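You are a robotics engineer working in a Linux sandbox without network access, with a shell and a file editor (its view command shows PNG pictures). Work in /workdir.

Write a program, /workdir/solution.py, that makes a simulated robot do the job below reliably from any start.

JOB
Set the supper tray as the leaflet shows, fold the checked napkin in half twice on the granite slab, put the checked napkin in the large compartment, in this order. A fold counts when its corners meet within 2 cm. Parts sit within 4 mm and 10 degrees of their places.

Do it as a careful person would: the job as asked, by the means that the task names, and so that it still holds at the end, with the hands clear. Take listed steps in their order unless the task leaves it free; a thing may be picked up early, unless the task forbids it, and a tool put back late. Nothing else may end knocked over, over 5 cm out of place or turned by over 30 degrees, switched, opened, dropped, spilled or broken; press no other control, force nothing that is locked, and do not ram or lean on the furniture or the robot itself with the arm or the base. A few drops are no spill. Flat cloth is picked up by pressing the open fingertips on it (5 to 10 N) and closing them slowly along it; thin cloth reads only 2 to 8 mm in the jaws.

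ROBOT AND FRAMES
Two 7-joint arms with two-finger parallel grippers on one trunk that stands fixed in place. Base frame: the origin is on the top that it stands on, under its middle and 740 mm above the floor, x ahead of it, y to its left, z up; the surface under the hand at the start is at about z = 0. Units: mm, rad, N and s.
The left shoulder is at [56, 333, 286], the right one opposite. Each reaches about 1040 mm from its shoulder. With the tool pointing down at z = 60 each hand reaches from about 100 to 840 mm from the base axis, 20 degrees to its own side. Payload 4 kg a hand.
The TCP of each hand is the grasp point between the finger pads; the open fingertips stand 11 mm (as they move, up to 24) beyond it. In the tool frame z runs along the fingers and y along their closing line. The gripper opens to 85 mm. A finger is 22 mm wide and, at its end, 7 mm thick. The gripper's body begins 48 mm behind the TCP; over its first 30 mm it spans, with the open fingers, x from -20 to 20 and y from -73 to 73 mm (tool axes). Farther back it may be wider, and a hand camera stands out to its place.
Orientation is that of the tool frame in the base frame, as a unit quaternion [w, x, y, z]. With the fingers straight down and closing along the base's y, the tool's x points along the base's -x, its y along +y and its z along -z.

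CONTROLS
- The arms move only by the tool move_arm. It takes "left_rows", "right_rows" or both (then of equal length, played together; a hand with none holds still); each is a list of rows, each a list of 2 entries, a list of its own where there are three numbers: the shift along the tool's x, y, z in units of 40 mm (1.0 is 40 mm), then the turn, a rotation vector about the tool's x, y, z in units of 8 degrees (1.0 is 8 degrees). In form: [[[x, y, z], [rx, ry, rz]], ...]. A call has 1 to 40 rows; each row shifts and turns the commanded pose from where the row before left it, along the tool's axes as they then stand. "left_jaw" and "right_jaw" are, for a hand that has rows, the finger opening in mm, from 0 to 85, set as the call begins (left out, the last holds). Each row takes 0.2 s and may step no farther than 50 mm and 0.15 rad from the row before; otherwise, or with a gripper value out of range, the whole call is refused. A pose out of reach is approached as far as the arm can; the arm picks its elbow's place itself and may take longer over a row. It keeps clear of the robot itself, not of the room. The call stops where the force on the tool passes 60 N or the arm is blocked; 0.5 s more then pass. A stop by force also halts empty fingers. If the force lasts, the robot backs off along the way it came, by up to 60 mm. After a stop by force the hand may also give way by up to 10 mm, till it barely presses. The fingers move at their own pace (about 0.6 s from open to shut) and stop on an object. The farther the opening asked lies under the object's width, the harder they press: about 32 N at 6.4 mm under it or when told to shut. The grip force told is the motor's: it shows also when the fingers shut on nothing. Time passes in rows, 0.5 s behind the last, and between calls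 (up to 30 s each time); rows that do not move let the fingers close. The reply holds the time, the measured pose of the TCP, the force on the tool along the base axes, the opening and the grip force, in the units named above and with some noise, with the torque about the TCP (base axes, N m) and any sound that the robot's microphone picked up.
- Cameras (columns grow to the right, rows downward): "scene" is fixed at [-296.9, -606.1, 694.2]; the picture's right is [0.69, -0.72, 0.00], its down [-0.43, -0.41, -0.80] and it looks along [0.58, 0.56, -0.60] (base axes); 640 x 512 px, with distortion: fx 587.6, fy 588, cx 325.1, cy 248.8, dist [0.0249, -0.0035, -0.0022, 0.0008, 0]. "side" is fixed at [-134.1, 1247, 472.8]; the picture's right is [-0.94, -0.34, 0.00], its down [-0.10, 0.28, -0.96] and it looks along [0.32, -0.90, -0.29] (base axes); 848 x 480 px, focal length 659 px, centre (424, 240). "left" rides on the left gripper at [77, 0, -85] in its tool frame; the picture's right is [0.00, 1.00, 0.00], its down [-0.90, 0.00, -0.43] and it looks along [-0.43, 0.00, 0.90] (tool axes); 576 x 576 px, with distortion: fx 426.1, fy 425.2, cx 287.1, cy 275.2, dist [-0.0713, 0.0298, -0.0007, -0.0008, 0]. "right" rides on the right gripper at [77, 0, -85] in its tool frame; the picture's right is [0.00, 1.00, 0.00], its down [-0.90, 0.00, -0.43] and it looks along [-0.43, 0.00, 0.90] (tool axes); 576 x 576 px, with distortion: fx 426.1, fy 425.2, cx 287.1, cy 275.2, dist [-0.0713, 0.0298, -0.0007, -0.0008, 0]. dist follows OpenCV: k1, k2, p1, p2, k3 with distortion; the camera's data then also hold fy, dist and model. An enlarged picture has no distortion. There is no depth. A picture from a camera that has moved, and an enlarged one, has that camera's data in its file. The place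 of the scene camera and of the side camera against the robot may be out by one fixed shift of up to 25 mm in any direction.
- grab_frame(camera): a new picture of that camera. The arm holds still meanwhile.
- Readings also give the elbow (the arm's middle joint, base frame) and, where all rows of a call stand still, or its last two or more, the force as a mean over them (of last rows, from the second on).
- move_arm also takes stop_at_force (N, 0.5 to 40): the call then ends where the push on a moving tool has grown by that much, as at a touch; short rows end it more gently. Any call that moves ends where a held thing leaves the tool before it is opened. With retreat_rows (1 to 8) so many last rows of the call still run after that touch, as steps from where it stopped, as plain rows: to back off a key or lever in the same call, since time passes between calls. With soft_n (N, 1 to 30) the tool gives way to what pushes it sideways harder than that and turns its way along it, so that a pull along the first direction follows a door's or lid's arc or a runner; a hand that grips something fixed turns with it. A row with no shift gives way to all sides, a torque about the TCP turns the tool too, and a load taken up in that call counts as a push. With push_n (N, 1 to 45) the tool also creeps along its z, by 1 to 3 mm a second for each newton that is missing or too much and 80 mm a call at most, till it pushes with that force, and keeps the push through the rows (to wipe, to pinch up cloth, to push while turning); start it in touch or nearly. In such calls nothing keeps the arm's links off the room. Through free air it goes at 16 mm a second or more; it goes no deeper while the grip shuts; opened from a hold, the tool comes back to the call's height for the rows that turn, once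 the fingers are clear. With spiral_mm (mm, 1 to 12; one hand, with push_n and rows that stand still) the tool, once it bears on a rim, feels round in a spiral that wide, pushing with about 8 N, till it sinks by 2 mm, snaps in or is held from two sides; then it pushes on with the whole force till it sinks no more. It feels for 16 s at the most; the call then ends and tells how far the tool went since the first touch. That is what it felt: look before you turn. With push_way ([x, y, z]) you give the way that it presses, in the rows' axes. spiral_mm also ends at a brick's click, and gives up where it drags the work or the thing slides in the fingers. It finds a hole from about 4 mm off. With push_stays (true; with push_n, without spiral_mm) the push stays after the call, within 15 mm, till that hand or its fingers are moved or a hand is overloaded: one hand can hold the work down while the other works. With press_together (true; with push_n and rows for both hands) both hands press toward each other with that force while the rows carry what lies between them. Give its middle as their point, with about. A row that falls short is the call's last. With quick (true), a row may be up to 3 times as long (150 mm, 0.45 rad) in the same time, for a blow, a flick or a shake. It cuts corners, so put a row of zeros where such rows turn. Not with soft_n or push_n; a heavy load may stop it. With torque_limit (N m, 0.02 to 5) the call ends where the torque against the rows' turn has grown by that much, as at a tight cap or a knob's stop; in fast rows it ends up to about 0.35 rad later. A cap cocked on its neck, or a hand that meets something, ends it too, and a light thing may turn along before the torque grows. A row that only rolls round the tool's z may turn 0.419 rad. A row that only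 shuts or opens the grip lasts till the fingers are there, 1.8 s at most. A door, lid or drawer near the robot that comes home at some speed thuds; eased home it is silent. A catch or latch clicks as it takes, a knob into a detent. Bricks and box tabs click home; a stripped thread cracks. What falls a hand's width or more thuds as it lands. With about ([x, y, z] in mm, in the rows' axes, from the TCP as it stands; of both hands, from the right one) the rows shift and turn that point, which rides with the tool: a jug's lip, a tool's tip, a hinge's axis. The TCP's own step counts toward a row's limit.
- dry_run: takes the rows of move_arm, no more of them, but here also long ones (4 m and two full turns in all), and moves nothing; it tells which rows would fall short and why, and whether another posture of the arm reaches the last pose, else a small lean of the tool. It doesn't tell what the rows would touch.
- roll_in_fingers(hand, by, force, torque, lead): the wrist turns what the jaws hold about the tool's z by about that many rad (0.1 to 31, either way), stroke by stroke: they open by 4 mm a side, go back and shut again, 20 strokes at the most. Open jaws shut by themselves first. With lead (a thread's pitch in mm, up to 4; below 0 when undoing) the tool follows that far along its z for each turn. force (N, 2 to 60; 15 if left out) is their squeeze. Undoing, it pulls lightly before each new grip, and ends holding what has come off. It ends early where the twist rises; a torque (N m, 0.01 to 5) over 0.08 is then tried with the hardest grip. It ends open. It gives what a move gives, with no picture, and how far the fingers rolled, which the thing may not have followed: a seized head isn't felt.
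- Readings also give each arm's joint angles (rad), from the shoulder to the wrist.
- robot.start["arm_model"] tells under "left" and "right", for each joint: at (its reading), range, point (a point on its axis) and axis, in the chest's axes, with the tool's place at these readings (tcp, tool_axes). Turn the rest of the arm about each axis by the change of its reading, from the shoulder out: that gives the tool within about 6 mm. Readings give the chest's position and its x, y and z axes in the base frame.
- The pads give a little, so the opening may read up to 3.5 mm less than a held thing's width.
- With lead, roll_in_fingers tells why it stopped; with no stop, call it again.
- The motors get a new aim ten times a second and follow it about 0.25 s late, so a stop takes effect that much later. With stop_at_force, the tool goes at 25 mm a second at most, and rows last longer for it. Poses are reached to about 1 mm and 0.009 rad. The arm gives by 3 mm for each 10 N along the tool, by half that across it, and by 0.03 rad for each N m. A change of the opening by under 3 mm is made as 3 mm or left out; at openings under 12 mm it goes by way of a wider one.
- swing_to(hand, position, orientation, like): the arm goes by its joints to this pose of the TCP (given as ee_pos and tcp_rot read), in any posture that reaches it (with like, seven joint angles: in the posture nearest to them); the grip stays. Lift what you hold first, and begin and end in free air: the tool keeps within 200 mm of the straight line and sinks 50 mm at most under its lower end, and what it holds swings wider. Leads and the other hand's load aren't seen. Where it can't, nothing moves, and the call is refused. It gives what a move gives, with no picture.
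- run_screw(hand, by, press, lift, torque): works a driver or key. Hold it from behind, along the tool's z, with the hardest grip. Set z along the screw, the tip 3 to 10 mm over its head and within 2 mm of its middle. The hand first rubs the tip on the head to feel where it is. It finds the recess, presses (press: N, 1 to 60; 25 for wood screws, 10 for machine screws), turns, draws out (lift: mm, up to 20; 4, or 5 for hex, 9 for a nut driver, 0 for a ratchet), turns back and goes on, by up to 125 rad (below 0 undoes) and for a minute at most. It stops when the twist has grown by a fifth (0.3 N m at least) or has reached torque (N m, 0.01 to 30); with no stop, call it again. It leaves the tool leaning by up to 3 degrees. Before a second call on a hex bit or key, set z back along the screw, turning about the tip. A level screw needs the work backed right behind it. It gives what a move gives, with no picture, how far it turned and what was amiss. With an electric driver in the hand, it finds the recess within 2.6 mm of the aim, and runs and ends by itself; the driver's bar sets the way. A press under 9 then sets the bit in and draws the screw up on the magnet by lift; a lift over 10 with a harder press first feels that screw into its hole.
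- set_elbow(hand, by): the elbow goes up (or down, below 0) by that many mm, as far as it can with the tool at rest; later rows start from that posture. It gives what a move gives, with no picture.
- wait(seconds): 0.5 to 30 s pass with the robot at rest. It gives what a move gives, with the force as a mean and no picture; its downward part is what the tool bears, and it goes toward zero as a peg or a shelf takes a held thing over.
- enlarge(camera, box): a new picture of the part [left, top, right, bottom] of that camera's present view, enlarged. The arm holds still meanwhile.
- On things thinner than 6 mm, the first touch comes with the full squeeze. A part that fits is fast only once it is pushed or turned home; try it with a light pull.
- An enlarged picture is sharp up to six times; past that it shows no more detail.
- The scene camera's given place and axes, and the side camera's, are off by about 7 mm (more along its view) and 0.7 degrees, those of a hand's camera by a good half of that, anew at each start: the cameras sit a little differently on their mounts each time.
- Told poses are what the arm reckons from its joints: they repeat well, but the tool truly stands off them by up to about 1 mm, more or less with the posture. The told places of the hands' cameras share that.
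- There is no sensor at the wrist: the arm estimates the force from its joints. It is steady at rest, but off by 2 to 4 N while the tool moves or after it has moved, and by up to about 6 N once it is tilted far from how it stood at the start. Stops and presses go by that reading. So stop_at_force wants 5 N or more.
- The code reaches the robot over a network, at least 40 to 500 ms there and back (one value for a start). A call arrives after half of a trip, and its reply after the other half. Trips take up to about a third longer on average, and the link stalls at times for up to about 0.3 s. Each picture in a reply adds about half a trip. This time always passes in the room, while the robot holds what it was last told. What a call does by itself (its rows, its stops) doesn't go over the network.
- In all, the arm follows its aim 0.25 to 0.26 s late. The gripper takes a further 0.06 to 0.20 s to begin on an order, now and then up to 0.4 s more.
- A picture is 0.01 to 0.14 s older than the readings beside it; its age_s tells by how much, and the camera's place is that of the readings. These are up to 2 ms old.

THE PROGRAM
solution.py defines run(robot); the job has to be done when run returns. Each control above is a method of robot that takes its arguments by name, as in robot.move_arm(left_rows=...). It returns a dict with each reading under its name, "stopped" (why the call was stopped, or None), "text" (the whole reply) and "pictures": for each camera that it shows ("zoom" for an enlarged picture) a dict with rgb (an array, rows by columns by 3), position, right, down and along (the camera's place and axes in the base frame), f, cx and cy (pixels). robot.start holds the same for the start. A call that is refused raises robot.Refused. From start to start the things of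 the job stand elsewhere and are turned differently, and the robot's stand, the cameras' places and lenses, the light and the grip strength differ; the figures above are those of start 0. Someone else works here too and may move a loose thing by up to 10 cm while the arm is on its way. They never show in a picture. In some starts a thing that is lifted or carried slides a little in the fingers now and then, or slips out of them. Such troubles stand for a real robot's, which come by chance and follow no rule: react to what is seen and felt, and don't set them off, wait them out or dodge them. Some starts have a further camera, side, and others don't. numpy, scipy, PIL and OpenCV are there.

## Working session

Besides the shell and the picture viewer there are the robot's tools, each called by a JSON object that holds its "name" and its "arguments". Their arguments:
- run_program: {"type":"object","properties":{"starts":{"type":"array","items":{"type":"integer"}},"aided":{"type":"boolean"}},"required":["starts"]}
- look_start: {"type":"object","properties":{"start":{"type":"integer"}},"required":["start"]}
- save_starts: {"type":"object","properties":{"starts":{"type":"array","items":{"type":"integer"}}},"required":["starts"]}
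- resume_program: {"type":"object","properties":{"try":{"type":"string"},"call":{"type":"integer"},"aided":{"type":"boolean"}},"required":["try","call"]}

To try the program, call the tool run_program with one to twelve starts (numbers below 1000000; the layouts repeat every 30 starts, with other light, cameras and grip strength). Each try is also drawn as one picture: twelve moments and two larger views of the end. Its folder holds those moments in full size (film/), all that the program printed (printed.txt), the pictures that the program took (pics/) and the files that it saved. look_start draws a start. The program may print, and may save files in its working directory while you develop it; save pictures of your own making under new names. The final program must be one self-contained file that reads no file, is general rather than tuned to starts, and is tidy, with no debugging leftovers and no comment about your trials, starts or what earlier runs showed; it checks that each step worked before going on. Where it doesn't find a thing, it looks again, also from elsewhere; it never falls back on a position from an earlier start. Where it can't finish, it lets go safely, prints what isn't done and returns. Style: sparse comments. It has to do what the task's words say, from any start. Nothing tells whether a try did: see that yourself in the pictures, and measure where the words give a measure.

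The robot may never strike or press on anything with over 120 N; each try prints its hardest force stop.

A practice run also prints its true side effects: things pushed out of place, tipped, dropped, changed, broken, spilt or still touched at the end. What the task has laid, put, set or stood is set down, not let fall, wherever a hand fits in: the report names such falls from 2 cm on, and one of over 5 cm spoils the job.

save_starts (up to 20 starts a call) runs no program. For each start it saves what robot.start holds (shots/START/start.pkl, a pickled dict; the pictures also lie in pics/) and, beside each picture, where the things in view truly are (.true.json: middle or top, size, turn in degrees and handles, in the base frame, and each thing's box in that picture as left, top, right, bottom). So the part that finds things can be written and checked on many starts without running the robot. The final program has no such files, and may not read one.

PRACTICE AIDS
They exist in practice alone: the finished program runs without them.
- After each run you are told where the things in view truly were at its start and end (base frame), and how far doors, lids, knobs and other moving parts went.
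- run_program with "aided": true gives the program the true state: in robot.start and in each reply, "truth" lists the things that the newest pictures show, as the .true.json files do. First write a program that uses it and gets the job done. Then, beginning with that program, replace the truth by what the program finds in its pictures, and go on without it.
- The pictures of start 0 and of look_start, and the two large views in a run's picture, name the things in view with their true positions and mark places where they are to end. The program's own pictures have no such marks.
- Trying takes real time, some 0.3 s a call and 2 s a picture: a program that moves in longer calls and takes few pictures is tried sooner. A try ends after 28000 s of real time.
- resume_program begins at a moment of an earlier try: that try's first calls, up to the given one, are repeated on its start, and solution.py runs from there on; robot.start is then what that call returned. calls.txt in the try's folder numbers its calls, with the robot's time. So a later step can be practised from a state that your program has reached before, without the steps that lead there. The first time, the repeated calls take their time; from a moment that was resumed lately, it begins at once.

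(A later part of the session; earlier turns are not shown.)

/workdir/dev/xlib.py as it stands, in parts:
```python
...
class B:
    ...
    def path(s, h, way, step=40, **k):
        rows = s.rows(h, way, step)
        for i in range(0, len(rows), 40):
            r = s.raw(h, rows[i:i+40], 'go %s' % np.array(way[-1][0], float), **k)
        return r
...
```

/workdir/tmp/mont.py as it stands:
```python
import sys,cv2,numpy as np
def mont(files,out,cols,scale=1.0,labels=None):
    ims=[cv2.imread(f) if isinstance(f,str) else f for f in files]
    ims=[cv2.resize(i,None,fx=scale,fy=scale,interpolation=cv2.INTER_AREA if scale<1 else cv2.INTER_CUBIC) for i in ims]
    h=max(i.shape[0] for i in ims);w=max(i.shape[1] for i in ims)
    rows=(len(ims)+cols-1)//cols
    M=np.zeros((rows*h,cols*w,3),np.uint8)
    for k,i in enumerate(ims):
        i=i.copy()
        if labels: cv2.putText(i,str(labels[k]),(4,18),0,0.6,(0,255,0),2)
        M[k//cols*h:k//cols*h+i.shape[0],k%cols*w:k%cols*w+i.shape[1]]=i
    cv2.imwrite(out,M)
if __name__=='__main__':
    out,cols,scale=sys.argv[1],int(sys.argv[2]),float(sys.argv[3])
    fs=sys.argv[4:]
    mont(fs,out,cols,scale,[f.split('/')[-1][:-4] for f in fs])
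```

{"name": "run_program", "arguments": {"starts": [3,4,5,12,33,35], "aided": true}}

```text
start 3: the program ran to its end; ended at 20 s after 19 calls; force stops 0; side effects: none; picture: runs/005_start3/film.png
truly, at the start (base frame, mm): soup cup middle [98.0, -72.0, 34.0], turned -141.0 degrees; soup cup cover middle [260.0, -11.0, 17.0], turned -125.0 degrees; salt pot middle [429.0, 120.0, 27.0], turned 133.0 degrees; pepper pot middle [475.0, 150.0, 27.0], turned -144.0 degrees; relish dish middle [401.0, -43.0, 16.0], turned -117.0 degrees; beech soup spoon middle [228.0, 78.0, 7.0], turned -80.0 degrees; checked napkin middle [371.0, -594.0, 8.0], its own corners [[209.0, -422.0, 9.0], [202.0, -746.0, 9.0], [525.0, -759.0, 9.0], [532.0, -436.0, 9.0]], 100% lying open; granite slab top [371.0, -593.0, 8.0], turned -91.0 degrees; large compartment top [301.0, -192.0, 6.0], turned -91.0 degrees; leaflet middle [646.0, -178.0, 133.0], turned -91.0 degrees; supper tray middle [357.0, -223.0, 9.0], turned -91.0 degrees; empanada middle [422.0, 271.0, 23.0], turned -88.0 degrees
truly, at the end (base frame, mm): soup cup middle [98.0, -72.0, 34.0], turned -141.0 degrees; soup cup cover middle [260.0, -11.0, 17.0], turned -125.0 degrees; salt pot middle [429.0, 120.0, 27.0], turned 133.0 degrees; pepper pot middle [475.0, 150.0, 27.0], turned -144.0 degrees; relish dish middle [401.0, -43.0, 16.0], turned -117.0 degrees; beech soup spoon middle [228.0, 78.0, 7.0], turned -80.0 degrees; checked napkin middle [418.0, -541.0, 15.0], its own corners [[224.0, -454.0, 9.0], [410.0, -705.0, 9.0], [531.0, -442.0, 24.0], [547.0, -457.0, 9.0]], 56% lying open; granite slab top [371.0, -593.0, 8.0], turned -91.0 degrees; large compartment top [301.0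, -192.0, 6.0], turned -91.0 degrees; leaflet middle [646.0, -178.0, 133.0], turned -91.0 degrees; supper tray middle [357.0, -223.0, 9.0], turned -91.0 degrees; empanada middle [422.0, 271.0, 23.0], turned -88.0 degrees
 gap 36.5 0.1 q [-0.508, 1.03, 0.506, 1.175, -0.499, 1.056, -2.094] None [] real 1.2 sim 3.6
still right {'push_n': 7} -> [515.1, -744.4, 31.8] F [-0.8, 1.3, 5.6] gap 36.7 1.3 q [-0.51, 1.031, 0.504, 1.175, -0.501, 1.052, -2.091] None ['left_mean force: [0.0, 0.08, -0.01]', 'right_mean force: [-0.37, 0.45, 3.22]'] real 2.4 sim 4.7
still right {'push_n': 7, 'right_jaw': 0} -> [516.6, -744.3, 33.1] F [0.4, 0.7, 6.5] gap 1.9 28.8 q [-0.51, 1.03, 0.504, 1.173, -0.503, 1.052, -2.091] None ['left_mean force: [-0.01, 0.09, -0.01]', 'right_mean force: [0.41, 0.82, 6.58]'] real 5.1 sim 6.1
go [ 516.3 -696.7  110.1] right {} -> [515.1, -696.7, 105.5] F [0.9, 1.6, 1.1] gap 1.9 29.1 q [-0.237, 0.836, 0.651, 1.428, -0.394, 0.904, -2.236] None [] real 7.0 sim 8.1
   NAP [[224.0, -435.0, 9.0], [227.0, -759.0, 9.0], [524.0, -702.0, 81.0], [547.0, -457.0, 9.0]] top 95.0 open 0.93 {}
go [ 518.7 -587.9  144.4] right {} -> [518.1, -586.9, 143.5] F [-1.3, -0.3, 1.4] gap 1.9 28.9 q [0.236, 0.733, 0.866, 1.688, -0.255, 0.766, -2.531] None [] real 6.7 sim 9.9
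   NAP [[224.0, -446.0, 9.0], [302.0, -760.0, 13.0], [528.0, -597.0, 121.0], [547.0, -457.0, 9.0]] top 134.0 open 0.72 {}
go [ 521.1 -479.5  119.3] right {} -> [521.2, -480.3, 119.7] F [-2.4, -1.4, 1.3] gap 1.9 29.3 q [0.691, 0.93, 1.105, 1.787, -0.318, 0.749, -2.77] None [] real 8.9 sim 11.9
   NAP [[224.0, -453.0, 9.0], [391.0, -725.0, 34.0], [531.0, -494.0, 99.0], [547.0, -457.0, 9.0]] top 111.0 open 0.58 {}
go [ 522.1 -432.6   52. ] right {} -> [522.3, -432.2, 51.2] F [-1.0, 1.0, 0.3] gap 1.9 28.7 q [0.925, 1.335, 1.272, 1.763, -0.592, 0.815, -2.81] None [] real 7.3 sim 13.7
   NAP [[224.0, -454.0, 9.0], [410.0, -705.0, 9.0], [532.0, -450.0, 34.0], [547.0, -457.0, 9.0]] top 48.0 open 0.55 {}
still right {'right_jaw': 25} -> [522.5, -432.5, 51.4] F [-0.7, 0.9, 0.2] gap 24.8 0.0 q [0.923, 1.333, 1.272, 1.763, -0.592, 0.817, -2.808] None ['left_mean force: [0.08, 0.18, 0.16]', 'right_mean force: [-0.77, 0.9, 0.18]'] real 4.8 sim 15.4
go [ 522.9 -414.8  149.1] right {} -> [522.6, -414.2, 149.3] F [0.0, 0.2, -0.8] gap 24.8 0.0 q [0.99, 1.19, 1.417, 1.723, -0.466, 0.983, -2.78] None [] real 3.4 sim 17.2
go [ 387.  -590.8  300. ] right {'right_jaw': 85} -> [387.6, -590.5, 300.9] F [1.0, 1.7, -0.5] gap 85.3 0.0 q [0.061, 0.754, 1.203, 1.257, -0.311, 1.777, -2.066] None [] real 3.9 sim 19.2
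   NAP [[224.0, -454.0, 9.0], [410.0, -705.0, 9.0], [531.0, -442.0, 24.0], [547.0, -457.0, 9.0]] top 41.0 open 0.56 {}
T1 1798335644.7862003

start 4: the program ran to its end; ended at 18 s after 19 calls; force stops 0; side effects: none; picture: runs/005_start4/film.png
truly, at the start (base frame, mm): soup cup middle [143.0, 6.0, 34.0], turned -72.0 degrees; soup cup cover middle [373.0, -22.0, 17.0], turned -105.0 degrees; salt pot middle [442.0, 121.0, 27.0], turned -176.0 degrees; pepper pot middle [480.0, 65.0, 27.0], turned 71.0 degrees; relish dish middle [505.0, 169.0, 16.0], turned 58.0 degrees; beech soup spoon middle [283.0, 100.0, 7.0], turned -77.0 degrees; checked napkin middle [371.0, -594.0, 8.0], its own corners [[209.0, -422.0, 9.0], [202.0, -746.0, 9.0], [525.0, -759.0, 9.0], [532.0, -436.0, 9.0]], 100% lying open; granite slab top [371.0, -593.0, 8.0], turned -91.0 degrees; large compartment top [301.0, -192.0, 6.0], turned -91.0 degrees; supper tray middle [357.0, -223.0, 9.0], turned -91.0 degrees; leaflet middle [646.0, -178.0, 133.0], turned -91.0 degrees; empanada middle [422.0, 271.0, 23.0], turned -88.0 degrees; empanada middle [340.0, 272.0, 23.0], turned -97.0 degrees
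truly, at the end (base frame, mm): soup cup middle [143.0, 6.0, 34.0], turned -72.0 degrees; soup cup cover middle [373.0, -22.0, 17.0], turned -105.0 degrees; salt pot middle [442.0, 121.0, 27.0], turned -176.0 degrees; pepper pot middle [480.0, 65.0, 27.0], turned 71.0 degrees; relish dish middle [505.0, 169.0, 16.0], turned 58.0 degrees; beech soup spoon middle [283.0, 100.0, 7.0], turned -77.0 degrees; checked napkin middle [371.0, -594.0, 8.0], its own corners [[209.0, -422.0, 9.0], [202.0, -746.0, 9.0], [525.0, -759.0, 9.0], [532.0, -436.0, 9.0]], 100% lying open; granite slab top [371.0, -593.0, 8.0], turned -91.0 degrees; large compartment top [301.0, -192.0, 6.0], turned -91.0 degrees; supper tray middle [357.0, -223.0, 9.0], turned -91.0 degrees; leaflet middle [646.0, -178.0, 133.0], turned -91.0 degrees; empanada middle [422.0, 271.0, 23.0], turned -88.0 degrees; empanada middle [340.0, 272.0, 23.0], turned -97.0 degrees
] None ['right hand out of reach, approached as far as the arm can: row 1 (row 1: joint 7 at its end (1 is at the shoulder); short by 23.0 mm and 0.105 rad)'] real 1.1 sim 7.7
   NAP [[209.0, -422.0, 9.0], [202.0, -746.0, 9.0], [525.0, -759.0, 9.0], [532.0, -436.0, 9.0]] top 11.0 open 1.0 {}
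go [ 516.8 -585.   138. ] right {} -> [506.0, -716.5, 88.4] F [0.4, 0.5, -0.1] gap 0.0 28.0 q [-0.152, 1.436, 1.759, 1.288, -1.492, 1.775, -3.061] None ['right hand out of reach, approached as far as the arm can: row 1 (row 1: joint 7 at its end (1 is at the shoulder); short by 14.0 mm and 0.105 rad)'] real 1.2 sim 8.7
   NAP [[209.0, -422.0, 9.0], [202.0, -746.0, 9.0], [525.0, -759.0, 9.0], [532.0, -436.0, 9.0]] top 11.0 open 1.0 {}
go [ 519.2 -472.9  108.8] right {} -> [507.5, -683.7, 96.9] F [1.0, -1.5, -0.7] gap 0.0 27.9 q [-0.024, 1.559, 1.979, 1.466, -1.6, 1.85, -3.06] None ['right hand out of reach, approached as far as the arm can: row 2 (row 2: joint 7 at its end (1 is at the shoulder); short by 32.0 mm and 0.122 rad)'] real 1.7 sim 10.0
   NAP [[209.0, -422.0, 9.0], [202.0, -746.0, 9.0], [525.0, -759.0, 9.0], [532.0, -436.0, 9.0]] top 11.0 open 1.0 {}
go [ 520.2 -424.7   37. ] right {} -> [509.0, -671.2, 96.5] F [1.1, -1.0, -0.9] gap 0.0 28.1 q [0.038, 1.546, 1.953, 1.518, -1.56, 1.791, -3.061] None ['right hand out of reach, approached as far as the arm can: row 1 (row 1: joint 7 at its end (1 is at the shoulder); short by 25.0 mm and 0.087 rad)'] real 1.1 sim 11.1
   NAP [[209.0, -422.0, 9.0], [202.0, -746.0, 9.0], [525.0, -759.0, 9.0], [532.0, -436.0, 9.0]] top 11.0 open 1.0 {}
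still right {'right_jaw': 25} -> [508.8, -671.5, 96.5] F [1.2, -1.1, -0.8] gap 24.8 0.0 q [0.037, 1.546, 1.953, 1.518, -1.56, 1.791, -3.061] None ['left_mean force: [0.12, -0.12, -0.09]', 'right_mean force: [1.15, -1.08, -0.8]'] real 1.5 sim 12.7
go [ 508.6 -667.5  201.2] right {} -> [508.3, -665.5, 150.9] F [0.0, -0.2, -0.1] gap 24.8 0.2 q [0.037, 1.457, 2.005, 1.477, -1.487, 1.848, -3.056] None ['right hand out of reach, approached as far as the arm can: row 4 (row 4: joint 7 at its end (1 is at the shoulder); short by 11.0 mm and 0.0 rad)'] real 1.7 sim 14.1
go [ 387.  -590.8  300. ] right {'right_jaw': 85} -> [387.4, -590.6, 300.2] F [-0.6, -0.1, 0.5] gap 84.8 0.1 q [0.106, 0.88, 1.463, 1.258, -0.466, 1.848, -1.906] None [] real 4.4 sim 17.1
   NAP [[209.0, -422.0, 9.0], [202.0, -746.0, 9.0], [525.0, -759.0, 9.0], [532.0, -436.0, 9.0]] top 11.0 open 1.0 {}
T1 1798335608.9820406

start 5: the program ran to its end; ended at 23 s after 19 calls; force stops 0; side effects: none; picture: runs/005_start5/film.png
truly, at the start (base frame, mm): soup cup middle [110.0, -59.0, 34.0], turned 23.0 degrees; soup cup cover middle [252.0, 16.0, 17.0], turned -70.0 degrees; salt pot middle [445.0, 111.0, 27.0], turned 111.0 degrees; pepper pot middle [484.0, 57.0, 27.0], turned -123.0 degrees; relish dish middle [511.0, 169.0, 16.0], turned 139.0 degrees; beech soup spoon middle [249.0, 84.0, 7.0], turned -122.0 degrees; checked napkin middle [371.0, -594.0, 8.0], its own corners [[209.0, -422.0, 9.0], [202.0, -746.0, 9.0], [525.0, -759.0, 9.0], [532.0, -436.0, 9.0]], 100% lying open; granite slab top [371.0, -593.0, 8.0], turned -91.0 degrees; large compartment top [301.0, -192.0, 6.0], turned -91.0 degrees; supper tray middle [357.0, -223.0, 9.0], turned -91.0 degrees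; leaflet middle [646.0, -178.0, 133.0], turned -91.0 degrees
truly, at the end (base frame, mm): soup cup middle [110.0, -59.0, 34.0], turned 23.0 degrees; soup cup cover middle [252.0, 16.0, 17.0], turned -70.0 degrees; salt pot middle [445.0, 111.0, 27.0], turned 111.0 degrees; pepper pot middle [484.0, 57.0, 27.0], turned -123.0 degrees; relish dish middle [511.0, 169.0, 16.0], turned 139.0 degrees; beech soup spoon middle [249.0, 84.0, 7.0], turned -122.0 degrees; checked napkin middle [411.0, -527.0, 15.0], its own corners [[217.0, -463.0, 9.0], [410.0, -690.0, 9.0], [536.0, -455.0, 18.0], [538.0, -449.0, 9.0]], 55% lying open; granite slab top [371.0, -593.0, 8.0], turned -91.0 degrees; large compartment top [301.0, -192.0, 6.0], turned -91.0 degrees; supper tray middle [357.0, -223.0, 9.0], turned -91.0 degrees; leaflet middle [646.0, -178.0, 133.0], turned -91.0 degrees
[-0.515, 1.021, 0.492, 1.182, -0.485, 1.051, -2.882] None [] real 2.0 sim 3.4
still right {'push_n': 7} -> [512.4, -745.0, 32.3] F [-1.9, 0.7, 4.3] gap 36.3 0.2 q [-0.517, 1.026, 0.492, 1.182, -0.487, 1.047, -2.882] None ['left_mean force: [0.11, 0.21, -0.08]', 'right_mean force: [-1.31, 0.51, 3.15]'] real 2.9 sim 4.6
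still right {'push_n': 7, 'right_jaw': 0} -> [513.0, -745.5, 33.3] F [-1.8, 0.3, 6.5] gap 2.0 28.4 q [-0.517, 1.025, 0.494, 1.182, -0.487, 1.045, -2.88] None ['left_mean force: [0.08, 0.23, -0.03]', 'right_mean force: [-1.8, 0.27, 6.6]'] real 10.1 sim 7.1
go [ 513.2 -702.   136.4] right {} -> [511.9, -701.2, 131.8] F [-0.2, 0.1, 1.2] gap 2.0 28.3 q [-0.422, 0.845, 0.548, 1.229, -0.436, 1.19, -2.946] None [] real 7.4 sim 9.4
   NAP [[215.0, -439.0, 9.0], [247.0, -761.0, 9.0], [524.0, -714.0, 120.0], [538.0, -449.0, 9.0]] top 120.0 open 0.91 {}
go [ 515.5 -597.   181.2] right {} -> [515.1, -596.5, 181.2] F [0.6, -1.1, -0.5] gap 2.0 28.6 q [-0.091, 0.709, 0.789, 1.429, -0.515, 1.213, -2.99] None [] real 7.5 sim 11.5
   NAP [[216.0, -461.0, 9.0], [343.0, -759.0, 10.0], [528.0, -610.0, 169.0], [538.0, -449.0, 9.0]] top 169.0 open 0.7 {}
go [ 517.8 -492.   144.1] right {} -> [517.9, -492.0, 144.4] F [-0.8, -1.1, 0.3] gap 2.0 28.6 q [0.274, 0.777, 1.058, 1.646, -0.73, 1.159, -2.958] None [] real 5.9 sim 13.6
   NAP [[217.0, -462.0, 9.0], [407.0, -703.0, 9.0], [530.0, -505.0, 132.0], [538.0, -449.0, 9.0]] top 132.0 open 0.56 {}
go [ 518.7 -448.5   49. ] right {} -> [518.2, -449.0, 49.2] F [-0.2, 0.2, -0.8] gap 2.0 28.4 q [0.307, 0.901, 0.941, 1.768, -0.885, 0.965, -2.916] None [] real 8.5 sim 15.7
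   NAP [[217.0, -463.0, 9.0], [410.0, -690.0, 9.0], [530.0, -461.0, 36.0], [538.0, -449.0, 9.0]] top 39.0 open 0.55 {}
still right {'right_jaw': 25} -> [518.1, -449.0, 48.8] F [-0.6, 0.3, -1.3] gap 24.9 0.2 q [0.307, 0.901, 0.941, 1.768, -0.887, 0.963, -2.915] None ['left_mean force: [0.11, 0.29, -0.04]', 'right_mean force: [-0.62, 0.34, -1.34]'] real 5.0 sim 18.0
go [ 518.2 -449.1  153.8] right {} -> [518.4, -448.2, 154.3] F [0.2, 0.3, -1.5] gap 24.9 0.1 q [0.417, 0.796, 1.175, 1.672, -0.78, 1.223, -2.983] None [] real 3.6 sim 20.0
go [ 387.  -590.8  300. ] right {'right_jaw': 85} -> [387.1, -591.9, 300.1] F [-1.8, 1.7, 0.0] gap 85.1 0.1 q [-0.005, 0.696, 1.031, 1.246, -0.223, 1.758, -2.161] None [] real 3.7 sim 22.3
   NAP [[217.0, -463.0, 9.0], [410.0, -690.0, 9.0], [536.0, -455.0, 18.0], [538.0, -449.0, 9.0]] top 40.0 open 0.55 {}
T1 1798335651.6144593

start 12: the program ran to its end; ended at 28 s after 19 calls; force stops 0; side effects: none; picture: runs/005_start12/film.png
truly, at the start (base frame, mm): soup cup middle [121.0, -45.0, 34.0], turned -26.0 degrees; soup cup cover middle [259.0, -2.0, 17.0], turned -118.0 degrees; salt pot middle [594.0, 133.0, 27.0], turned -79.0 degrees; pepper pot middle [515.0, 101.0, 27.0], turned 33.0 degrees; relish dish middle [453.0, -16.0, 16.0], turned -111.0 degrees; beech soup spoon middle [292.0, 63.0, 7.0], turned -116.0 degrees; checked napkin middle [371.0, -594.0, 8.0], its own corners [[209.0, -422.0, 9.0], [202.0, -746.0, 9.0], [525.0, -759.0, 9.0], [532.0, -436.0, 9.0]], 100% lying open; granite slab top [371.0, -593.0, 8.0], turned -91.0 degrees; large compartment top [301.0, -192.0, 6.0], turned -91.0 degrees; supper tray middle [357.0, -223.0, 9.0], turned -91.0 degrees; leaflet middle [646.0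, -178.0, 133.0], turned -91.0 degrees; empanada middle [422.0, 271.0, 23.0], turned -88.0 degrees; empanada middle [340.0, 272.0, 23.0], turned -97.0 degrees; walnut board middle [340.0, 272.0, 6.0], turned -91.0 degrees; empanada middle [258.0, 273.0, 23.0], turned -86.0 degrees
truly, at the end (base frame, mm): soup cup middle [121.0, -45.0, 34.0], turned -26.0 degrees; soup cup cover middle [259.0, -2.0, 17.0], turned -118.0 degrees; salt pot middle [594.0, 133.0, 27.0], turned -79.0 degrees; pepper pot middle [515.0, 101.0, 27.0], turned 33.0 degrees; relish dish middle [453.0, -16.0, 16.0], turned -111.0 degrees; beech soup spoon middle [292.0, 63.0, 7.0], turned -116.0 degrees; checked napkin middle [375.0, -556.0, 14.0], its own corners [[210.0, -433.0, 9.0], [302.0, -641.0, 9.0], [407.0, -680.0, 9.0], [533.0, -448.0, 9.0]], 62% lying open; granite slab top [371.0, -593.0, 8.0], turned -91.0 degrees; large compartment top [310.0, -219.0, 6.0], turned -90.0 degrees; supper tray middle [367.0, -249.0, 9.0], turned -90.0 degrees; leaflet middle [646.0, -178.0, 133.0], turned -91.0 degrees; empanada middle [422.0, 271.0, 23.0], turned -88.0 degrees; empanada middle [340.0, 272.0, 23.0], turned -97.0 degrees; walnut board middle [340.0, 272.0, 6.0], turned -91.0 degrees; empanada middle [258.0, 273.0, 23.0], turned -86.0 degrees
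 5.6 q [0.45, 2.046, 2.464, 2.318, -1.471, 1.878, -3.06] stopped in row 2 (right hand): the arm was blocked (forearm on something outside); the commanded pose is now the measured one ['right hand out of reach, approached as far as the arm can: row 2 (row 2: joint 2, 6, 7 at its end (1 is at the shoulder); short by 23.0 mm and 0.052 rad)', 'the right forearm leant on something, up to 71 N', 'hardest press of base, trunk or arm so far: 70 N', 'stops so far: 1', 'stopped in row 2 (right hand): the arm was blocked (forearm on something outside); the commanded pose is now the measured one'] real 11.1 sim 19.1
   NAP [[210.0, -433.0, 9.0], [305.0, -649.0, 9.0], [411.0, -681.0, 9.0], [533.0, -448.0, 9.0]] top 102.0 open 0.63 {}
go [ 371.4 -419.    33.2] right {} -> [380.6, -551.1, 106.1] F [-0.2, -0.1, -1.3] gap 2.4 5.2 q [0.414, 2.054, 2.539, 2.32, -1.477, 1.948, -3.06] stopped in row 2 (right hand): the arm was blocked (forearm on something outside); the commanded pose is now the measured one ['right hand out of reach, approached as far as the arm can: row 1 (row 1: joint 7 at its end (1 is at the shoulder); short by 35.0 mm and 0.105 rad)', 'the right forearm leant on something, up to 70 N', 'hardest press of base, trunk or arm so far: 70 N', 'stops so far: 2', 'stopped in row 2 (right hand): the arm was blocked (forearm on something outside); the commanded pose is now the measured one'] real 7.1 sim 21.1
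   NAP [[210.0, -433.0, 9.0], [312.0, -640.0, 9.0], [403.0, -675.0, 9.0], [533.0, -448.0, 9.0]] top 108.0 open 0.61 {}
still right {'right_jaw': 25} -> [380.5, -550.9, 106.1] F [-0.4, 0.2, -1.4] gap 25.2 0.0 q [0.414, 2.054, 2.539, 2.32, -1.477, 1.948, -3.06] None ['left_mean force: [1.04, 0.58, 0.05]', 'right_mean force: [-0.37, 0.17, -1.38]', 'hardest press of base, trunk or arm so far: 70 N', 'stops so far: 2'] real 4.6 sim 22.6
go [ 379.4 -535.6  205.9] right {} -> [379.1, -536.3, 206.2] F [-1.7, -0.2, -2.5] gap 25.2 0.1 q [0.466, 1.744, 2.597, 2.215, -1.23, 1.845, -2.944] None ['hardest press of base, trunk or arm so far: 70 N', 'stops so far: 2'] real 3.1 sim 24.4
go [ 387.  -590.8  300. ] right {'right_jaw': 85} -> [387.8, -591.4, 300.3] F [-0.5, 0.4, -2.1] gap 85.2 0.0 q [0.11, 0.923, 1.536, 1.253, -0.513, 1.88, -1.857] None ['hardest press of base, trunk or arm so far: 70 N', 'stops so far: 2'] real 3.1 sim 27.7
   NAP [[210.0, -433.0, 9.0], [302.0, -641.0, 9.0], [407.0, -680.0, 9.0], [533.0, -448.0, 9.0]] top 51.0 open 0.62 {}
T1 1798335661.7779517

start 33: the program ran to its end; ended at 21 s after 19 calls; force stops 0; side effects: none; picture: runs/005_start33/film.png
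truly, at the start (base frame, mm): soup cup middle [98.0, -72.0, 34.0], turned -141.0 degrees; soup cup cover middle [260.0, -11.0, 17.0], turned -125.0 degrees; salt pot middle [429.0, 120.0, 27.0], turned 133.0 degrees; pepper pot middle [475.0, 150.0, 27.0], turned -144.0 degrees; relish dish middle [401.0, -43.0, 16.0], turned -117.0 degrees; beech soup spoon middle [228.0, 78.0, 7.0], turned -80.0 degrees; checked napkin middle [371.0, -594.0, 8.0], its own corners [[209.0, -422.0, 9.0], [202.0, -746.0, 9.0], [525.0, -759.0, 9.0], [532.0, -436.0, 9.0]], 100% lying open; granite slab top [371.0, -593.0, 8.0], turned -91.0 degrees; large compartment top [301.0, -192.0, 6.0], turned -91.0 degrees; leaflet middle [646.0, -178.0, 133.0], turned -91.0 degrees; supper tray middle [357.0, -223.0, 9.0], turned -91.0 degrees; empanada middle [422.0, 271.0, 23.0], turned -88.0 degrees; empanada middle [340.0, 272.0, 23.0], turned -97.0 degrees
truly, at the end (base frame, mm): soup cup middle [98.0, -72.0, 34.0], turned -141.0 degrees; soup cup cover middle [260.0, -11.0, 17.0], turned -125.0 degrees; salt pot middle [429.0, 120.0, 27.0], turned 133.0 degrees; pepper pot middle [475.0, 150.0, 27.0], turned -144.0 degrees; relish dish middle [401.0, -43.0, 16.0], turned -117.0 degrees; beech soup spoon middle [228.0, 78.0, 7.0], turned -80.0 degrees; checked napkin middle [371.0, -594.0, 8.0], its own corners [[209.0, -422.0, 9.0], [202.0, -746.0, 9.0], [525.0, -759.0, 9.0], [532.0, -436.0, 9.0]], 100% lying open; granite slab top [371.0, -593.0, 8.0], turned -91.0 degrees; large compartment top [301.0, -192.0, 6.0], turned -91.0 degrees; leaflet middle [646.0, -178.0, 133.0], turned -91.0 degrees; supper tray middle [357.0, -223.0, 9.0], turned -91.0 degrees; empanada middle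 [422.0, 271.0, 23.0], turned -88.0 degrees; empanada middle [340.0, 272.0, 23.0], turned -97.0 degrees
 1.765, 1.415, -1.539, 1.775, -3.06] None ['left_mean force: [-0.04, -0.01, 0.08]', 'right_mean force: [1.59, -2.21, 0.53]'] real 2.0 sim 8.6
go [ 446.4 -693.8  121.4] right {} -> [446.1, -693.3, 120.9] F [0.1, -1.4, -1.2] gap 0.0 28.5 q [0.061, 1.492, 1.955, 1.712, -1.464, 1.674, -3.025] None [] real 2.4 sim 10.3
   NAP [[209.0, -422.0, 9.0], [202.0, -746.0, 9.0], [525.0, -759.0, 9.0], [532.0, -436.0, 9.0]] top 11.0 open 1.0 {}
go [ 448.8 -582.3  158. ] right {} -> [448.7, -641.8, 146.8] F [-1.0, -1.4, -0.6] gap 0.0 29.1 q [0.131, 1.712, 2.316, 1.827, -1.539, 1.934, -3.063] None ['right hand out of reach, approached as far as the arm can: row 3 (row 3: joint 7 at its end (1 is at the shoulder); short by 12.0 mm and 0.035 rad)'] real 2.8 sim 11.9
   NAP [[209.0, -422.0, 9.0], [202.0, -746.0, 9.0], [525.0, -759.0, 9.0], [532.0, -436.0, 9.0]] top 11.0 open 1.0 {}
go [ 451.2 -471.6  122.9] right {} -> [447.5, -635.3, 147.5] F [0.2, -2.5, 0.6] gap 0.0 28.2 q [0.145, 1.728, 2.339, 1.85, -1.541, 1.946, -3.056] None ['right hand out of reach, approached as far as the arm can: row 1 (row 1: joint 7 at its end (1 is at the shoulder); short by 22.0 mm and 0.052 rad)'] real 1.6 sim 12.8
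   NAP [[209.0, -422.0, 9.0], [202.0, -746.0, 9.0], [525.0, -759.0, 9.0], [532.0, -436.0, 9.0]] top 11.0 open 1.0 {}
go [ 452.3 -424.    37. ] right {} -> [448.1, -631.8, 147.1] F [0.0, -2.7, 0.5] gap 0.0 29.0 q [0.159, 1.735, 2.344, 1.857, -1.536, 1.941, -3.06] None ['right hand out of reach, approached as far as the arm can: row 1 (row 1: joint 7 at its end (1 is at the shoulder); short by 33.0 mm and 0.087 rad)'] real 1.4 sim 13.8
   NAP [[209.0, -422.0, 9.0], [202.0, -746.0, 9.0], [525.0, -759.0, 9.0], [532.0, -436.0, 9.0]] top 11.0 open 1.0 {}
still right {'right_jaw': 25} -> [447.4, -632.6, 146.6] F [-0.1, -1.6, 1.0] gap 24.8 0.0 q [0.155, 1.733, 2.34, 1.857, -1.536, 1.941, -3.058] None ['left_mean force: [-0.38, 0.07, -0.24]', 'right_mean force: [-0.12, -1.68, 0.97]'] real 2.0 sim 15.5
go [ 447.8 -622.6  249.5] right {} -> [447.3, -622.6, 249.8] F [0.1, -1.3, -1.1] gap 24.8 0.1 q [0.216, 1.442, 2.314, 1.716, -1.293, 1.862, -3.058] None [] real 2.7 sim 17.3
go [ 387.  -590.8  300. ] right {'right_jaw': 85} -> [388.0, -591.1, 299.7] F [2.6, 0.4, -0.9] gap 85.3 0.1 q [0.112, 0.911, 1.513, 1.257, -0.499, 1.868, -1.873] None [] real 4.5 sim 20.5
   NAP [[209.0, -422.0, 9.0], [202.0, -746.0, 9.0], [525.0, -759.0, 9.0], [532.0, -436.0, 9.0]] top 11.0 open 1.0 {}
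T1 1798335614.0373306

start 35: the program ran to its end; ended at 25 s after 19 calls; force stops 0; side effects: none; picture: runs/005_start35/film.png
truly, at the start (base frame, mm): soup cup middle [110.0, -59.0, 34.0], turned 23.0 degrees; soup cup cover middle [252.0, 16.0, 17.0], turned -70.0 degrees; salt pot middle [445.0, 111.0, 27.0], turned 111.0 degrees; pepper pot middle [484.0, 57.0, 27.0], turned -123.0 degrees; relish dish middle [511.0, 169.0, 16.0], turned 139.0 degrees; beech soup spoon middle [249.0, 84.0, 7.0], turned -122.0 degrees; checked napkin middle [371.0, -594.0, 8.0], its own corners [[209.0, -422.0, 9.0], [202.0, -746.0, 9.0], [525.0, -759.0, 9.0], [532.0, -436.0, 9.0]], 100% lying open; granite slab top [371.0, -593.0, 8.0], turned -91.0 degrees; large compartment top [301.0, -192.0, 6.0], turned -91.0 degrees; supper tray middle [357.0, -223.0, 9.0], turned -91.0 degrees; leaflet middle [646.0, -178.0, 133.0], turned -91.0 degrees; empanada middle [422.0, 271.0, 23.0], turned -88.0 degrees; empanada middle [340.0, 272.0, 23.0], turned -97.0 degrees
truly, at the end (base frame, mm): soup cup middle [110.0, -59.0, 34.0], turned 23.0 degrees; soup cup cover middle [252.0, 16.0, 17.0], turned -70.0 degrees; salt pot middle [445.0, 111.0, 27.0], turned 111.0 degrees; pepper pot middle [484.0, 57.0, 27.0], turned -123.0 degrees; relish dish middle [511.0, 169.0, 16.0], turned 139.0 degrees; beech soup spoon middle [249.0, 84.0, 7.0], turned -122.0 degrees; checked napkin middle [413.0, -532.0, 12.0], its own corners [[223.0, -458.0, 9.0], [351.0, -677.0, 9.0], [533.0, -442.0, 35.0], [543.0, -408.0, 9.0]], 58% lying open; granite slab top [371.0, -593.0, 8.0], turned -91.0 degrees; large compartment top [301.0, -192.0, 6.0], turned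 -91.0 degrees; supper tray middle [357.0, -223.0, 9.0], turned -91.0 degrees; leaflet middle [646.0, -178.0, 133.0], turned -91.0 degrees; empanada middle [422.0, 271.0, 23.0], turned -88.0 degrees; empanada middle [340.0, 272.0, 23.0], turned -97.0 degrees
ap 36.3 0.1 q [-0.588, 1.007, 0.34, 1.169, -0.339, 1.023, -1.4] None [] real 3.1 sim 4.7
still right {'push_n': 7} -> [512.5, -746.1, 32.0] F [-4.0, -0.9, 6.7] gap 36.7 2.0 q [-0.588, 1.011, 0.34, 1.164, -0.339, 1.026, -1.4] None ['left_mean force: [-0.04, 0.1, -0.03]', 'right_mean force: [-2.77, -1.43, 4.14]'] real 2.6 sim 5.8
still right {'push_n': 7, 'right_jaw': 0} -> [512.8, -746.4, 33.3] F [-1.0, -0.5, 6.1] gap 1.5 40.2 q [-0.588, 1.009, 0.34, 1.164, -0.339, 1.025, -1.4] None ['left_mean force: [-0.03, 0.07, -0.04]', 'right_mean force: [-1.23, -0.63, 6.82]'] real 5.7 sim 7.3
go [ 513.3 -697.3   72.3] right {} -> [511.4, -696.8, 67.1] F [0.3, -0.4, -2.1] gap 1.5 40.2 q [-0.337, 0.85, 0.463, 1.466, -0.258, 0.782, -1.546] None [] real 6.7 sim 9.3
   NAP [[222.0, -446.0, 9.0], [234.0, -770.0, 9.0], [512.0, -702.0, 43.0], [545.0, -447.0, 9.0]] top 52.0 open 0.97 {}
go [ 515.7 -587.8   89.4] right {} -> [516.2, -587.5, 89.8] F [1.3, 0.5, -1.2] gap 1.5 40.0 q [0.131, 0.777, 0.684, 1.731, -0.155, 0.627, -1.869] None [] real 8.3 sim 11.5
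   NAP [[220.0, -451.0, 9.0], [292.0, -762.0, 9.0], [516.0, -597.0, 67.0], [543.0, -437.0, 9.0]] top 79.0 open 0.8 {}
go [ 518.1 -478.6   76.4] right {} -> [518.4, -479.1, 75.7] F [-1.0, -3.8, -2.0] gap 1.5 40.1 q [0.59, 0.913, 0.874, 1.824, -0.101, 0.613, -2.239] None [] real 6.2 sim 13.6
   NAP [[222.0, -456.0, 9.0], [346.0, -703.0, 9.0], [518.0, -493.0, 56.0], [544.0, -428.0, 9.0]] top 70.0 open 0.62 {}
go [ 519.1 -431.5   42. ] right {} -> [519.2, -430.9, 41.7] F [0.2, -3.9, -1.1] gap 1.5 39.7 q [0.55, 0.97, 0.476, 1.754, 0.545, 0.773, -3.032] None [] real 15.3 sim 17.5
   NAP [[223.0, -458.0, 9.0], [352.0, -677.0, 9.0], [519.0, -448.0, 25.0], [543.0, -408.0, 9.0]] top 40.0 open 0.58 {}
still right {'right_jaw': 25} -> [519.3, -430.9, 41.9] F [0.4, -4.0, -1.2] gap 24.9 0.1 q [0.55, 0.969, 0.476, 1.754, 0.545, 0.773, -3.03] None ['left_mean force: [0.3, 0.6, -0.45]', 'right_mean force: [0.37, -4.01, -1.18]'] real 5.0 sim 19.6
go [ 519.8 -413.2  139.6] right {} -> [519.9, -413.4, 140.0] F [-0.3, -3.1, -2.5] gap 24.9 0.1 q [0.689, 0.812, 0.658, 1.723, 0.391, 0.929, -2.786] None [] real 5.4 sim 21.7
go [ 387.  -590.8  300. ] right {'right_jaw': 85} -> [388.0, -590.7, 299.5] F [-1.1, -1.3, -2.0] gap 85.1 0.0 q [-0.134, 0.614, 0.717, 1.241, -0.075, 1.731, -2.323] None [] real 3.0 sim 24.7
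   NAP [[223.0, -458.0, 9.0], [351.0, -677.0, 9.0], [533.0, -442.0, 35.0], [543.0, -408.0, 9.0]] top 36.0 open 0.58 {}
T1 1798335658.5995488
```

```bash
cd /workdir; python3 - <<'E'
import sys,glob; sys.path.insert(0,'tmp')
from mont import mont
import cv2
fs=[]
for s in (3,5,35):
    g=sorted(f for f in glob.glob(f'runs/005_start{s}/pics/*.png') if '/000_' not in f)
    print(g)
    fs+= [cv2.resize(cv2.imread(g[i]),(480,420)) for i in (2,4,7,6)]
mont(fs,'tmp/m1.png',4,1.0)
E
```

```text
['runs/005_start3/pics/006_right.png', 'runs/005_start3/pics/008_zoom.png', 'runs/005_start3/pics/010_zoom.png', 'runs/005_start3/pics/013_zoom.png', 'runs/005_start3/pics/015_zoom.png', 'runs/005_start3/pics/016_right.png', 'runs/005_start3/pics/021_right.png', 'runs/005_start3/pics/022_zoom.png']
['runs/005_start5/pics/006_right.png', 'runs/005_start5/pics/008_zoom.png', 'runs/005_start5/pics/010_zoom.png', 'runs/005_start5/pics/013_zoom.png', 'runs/005_start5/pics/015_zoom.png', 'runs/005_start5/pics/016_right.png', 'runs/005_start5/pics/021_right.png', 'runs/005_start5/pics/022_zoom.png']
['runs/005_start35/pics/006_right.png', 'runs/005_start35/pics/008_zoom.png', 'runs/005_start35/pics/011_zoom.png', 'runs/005_start35/pics/013_zoom.png', 'runs/005_start35/pics/016_zoom.png', 'runs/005_start35/pics/017_right.png', 'runs/005_start35/pics/022_right.png', 'runs/005_start35/pics/023_zoom.png']
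```

View /workdir/tmp/m1.png

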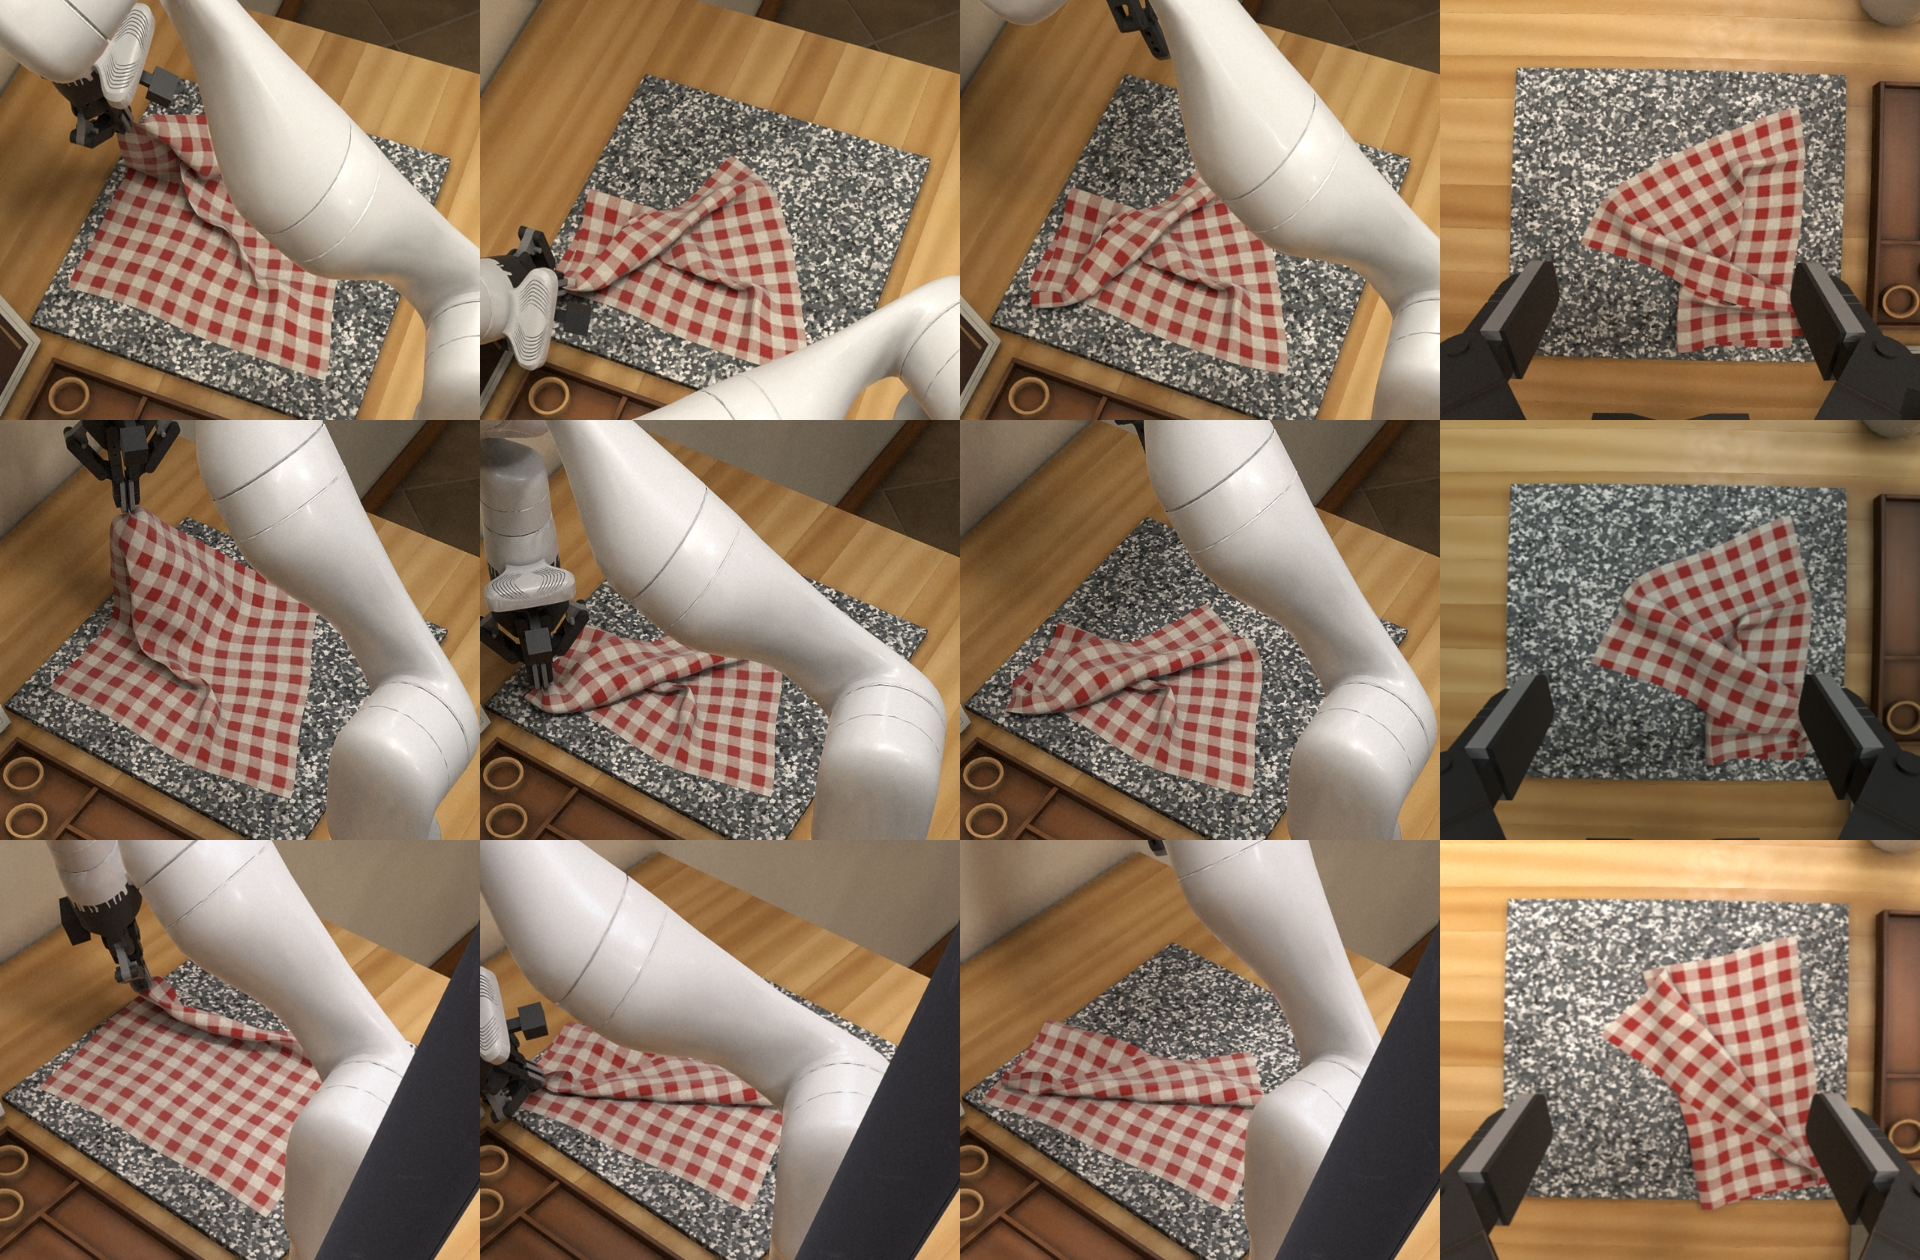

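```bash
cd /workdir; cat > dev/kin_test.py <<'E'
import pickle,re,glob,ast,numpy as np
from scipy.spatial.transform import Rotation as Rot
np.set_printoptions(precision=3,suppress=True,linewidth=200)
class Kin:
    def __init__(s,start,h):
        m=start['arm_model'][h]
        o=np.array(start['chest position']); 
        s.at=np.array(m['at']); s.lim=np.array(m['range']); s.pt=np.array(m['point'])+o; s.ax=np.array(m['axis']); s.ax/=np.linalg.norm(s.ax,axis=1)[:,None]
        s.tcp=np.array(m['tcp'])+o; s.R=Rot.from_matrix(np.array(m['tool_axes']).T).as_matrix()
        s.K=[np.array([[0,-a[2],a[1]],[a[2],0,-a[0]],[-a[1],a[0],0]]) for a in s.ax]; s.K2=[k@k for k in s.K]
    def fk(s,q):
        R=np.eye(3);t=np.zeros(3);P=np.zeros((7,3));A=np.zeros((7,3))
        for i,d in enumerate(q-s.at):
            P[i]=R@s.pt[i]+t;A[i]=R@s.ax[i]
            R=R@(np.eye(3)+np.sin(d)*s.K[i]+(1-np.cos(d))*s.K2[i]); t=P[i]-R@s.pt[i]
        return R@s.tcp+t,R@s.R,P,A
    def jac(s,q):
        p,R,P,A=s.fk(q)
        return p,R,np.vstack([np.cross(A,p-P).T,A.T])
if __name__=='__main__':
  for f in ['runs/004_start3','runs/005_start3','runs/005_start5','runs/005_start35']:
    st=pickle.load(open(f"shots/{f.split('start')[1]}/start.pkl",'rb')); k=Kin(st,'right')
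    prev=np.array(st['right_joint angles'])
    print(f)
    for l in open(f+'/printed.txt'):
        m=re.search(r'-> (\[.*?\]) F .* q (\[.*?\])',l)
        if not m: continue
        pos=np.array(ast.literal_eval(m[1]));q=np.array(ast.literal_eval(m[2]))
        p1,R1,P,_=k.fk(q); p0,R0,_,_=k.fk(prev)
        if np.abs(q-prev).max()>0.15:
            x=prev.copy(); rv=Rot.from_matrix(R1@R0.T).as_rotvec()
            for i in range(1,41):
                pt=p0+(p1-p0)*i/40;Rt=Rot.from_rotvec(rv*i/40).as_matrix()@R0
                for _ in range(2):
                    p,R,J=k.jac(x); e=np.r_[pt-p,Rot.from_matrix(Rt@R.T).as_rotvec()]
                    x=x+np.linalg.pinv(J)@e
            n=np.linalg.svd(k.jac(q)[2])[2][-1]; n*=np.sign(n[2])
            print('fkerr',np.round(p1-pos,1),'q',q,'null dev %.3f'%((q-x)@n),'elbow z %.0f'%P[3][2], 'dq %.2f'%np.linalg.norm(q-prev))
        prev=q
E
python3 dev/kin_test.py
```

```text
runs/004_start3
fkerr [-0.2 -0.2 -0.1] q [-0.859  0.948  0.531  1.372 -0.525  0.962 -1.634] null dev 0.027 elbow z 529 dq 1.65
fkerr [ 1.3  0.7 -0.1] q [-0.579  0.798  0.567  1.644 -0.531  0.859 -1.777] null dev 0.009 elbow z 577 dq 0.49
fkerr [ 0.1 -0.9  0.2] q [-0.206  0.48   0.709  1.904 -0.386  0.906 -2.037] null dev 0.013 elbow z 657 dq 0.56
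fkerr [ 0.  -0.4 -0.2] q [-0.044  0.496  0.654  2.11  -0.475  0.682 -2.124] null dev 0.009 elbow z 654 dq 0.37
fkerr [-0.   0.4 -0.3] q [ 0.009  0.59   0.511  2.241 -0.66   0.459 -2.114] null dev 0.011 elbow z 634 dq 0.37
fkerr [0.4 0.2 0.2] q [ 0.129  0.445  0.658  2.196 -0.466  0.634 -2.276] null dev -0.032 elbow z 664 dq 0.39
fkerr [0.3 0.1 0.7] q [-0.105  0.646  0.826  1.115 -0.126  1.845 -2.271] null dev 0.015 elbow z 619 dq 1.70
runs/005_start3
fkerr [ 0.  -0.2 -0.7] q [-0.506  0.983  0.522  1.14  -0.475  1.136 -2.112] null dev 0.021 elbow z 517 dq 1.31
fkerr [-0.2 -0.2 -0.4] q [-0.237  0.836  0.651  1.428 -0.394  0.904 -2.236] null dev 0.004 elbow z 565 dq 0.50
fkerr [-0.3  0.4  0. ] q [ 0.236  0.733  0.866  1.688 -0.255  0.766 -2.531] null dev 0.010 elbow z 595 dq 0.69
fkerr [0.9 0.1 0.1] q [ 0.691  0.93   1.105  1.787 -0.318  0.749 -2.77 ] null dev 0.178 elbow z 533 dq 0.61
fkerr [ 0.7  0.3 -0.1] q [ 0.925  1.335  1.272  1.763 -0.592  0.815 -2.81 ] null dev 0.373 elbow z 378 dq 0.57
fkerr [-0.   0.7 -0.5] q [ 0.99   1.19   1.417  1.723 -0.466  0.983 -2.78 ] null dev 0.003 elbow z 436 dq 0.30
fkerr [0.3 0.4 0. ] q [ 0.061  0.754  1.203  1.257 -0.311  1.777 -2.066] null dev -0.008 elbow z 588 dq 1.57
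runs/005_start5
fkerr [1.  0.3 0.3] q [-0.513  0.976  0.508  1.148 -0.461  1.126 -2.902] null dev -0.002 elbow z 519 dq 1.05
fkerr [ 0.   0.4 -0.3] q [-0.422  0.845  0.548  1.229 -0.436  1.19  -2.946] null dev 0.014 elbow z 563 dq 0.27
fkerr [-0.1 -0.2 -0.5] q [-0.091  0.709  0.789  1.429 -0.515  1.213 -2.99 ] null dev 0.292 elbow z 602 dq 0.48
fkerr [ 0.4  0.4 -0.5] q [ 0.274  0.777  1.058  1.646 -0.73   1.159 -2.958] null dev 0.422 elbow z 582 dq 0.55
fkerr [-0.2  0.3 -0.3] q [ 0.307  0.901  0.941  1.768 -0.885  0.965 -2.916] null dev -0.005 elbow z 543 dq 0.33
fkerr [ 0.1 -0.4 -0.4] q [ 0.417  0.796  1.175  1.672 -0.78   1.223 -2.983] null dev 0.156 elbow z 576 dq 0.41
fkerr [ 0.2 -0.1  0.3] q [-0.005  0.696  1.031  1.246 -0.223  1.758 -2.161] null dev -0.010 elbow z 605 dq 1.29
runs/005_start35
fkerr [-0.3 -0.4  0.1] q [-0.581  0.949  0.351  1.152 -0.321  1.089 -1.414] null dev 0.016 elbow z 529 dq 1.22
fkerr [-0.2 -0.4  0.2] q [-0.337  0.85   0.463  1.466 -0.258  0.782 -1.546] null dev 0.005 elbow z 562 dq 0.53
fkerr [-0.3  0.6 -0.2] q [ 0.131  0.777  0.684  1.731 -0.155  0.627 -1.869] null dev 0.009 elbow z 583 dq 0.69
fkerr [-0.5 -0.5  0.4] q [ 0.59   0.913  0.874  1.824 -0.101  0.613 -2.239] null dev -0.028 elbow z 539 dq 0.64
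fkerr [-0.4  0.2 -0.1] q [ 0.55   0.97   0.476  1.754  0.545  0.773 -3.032] null dev -1.023 elbow z 521 dq 1.11
fkerr [-0.4 -0.4 -0.1] q [ 0.689  0.812  0.658  1.723  0.391  0.929 -2.786] null dev 0.295 elbow z 573 dq 0.43
fkerr [ 0.3  0.2 -0.5] q [-0.134  0.614  0.717  1.241 -0.075  1.731 -2.323] null dev 0.021 elbow z 627 dq 1.42
```

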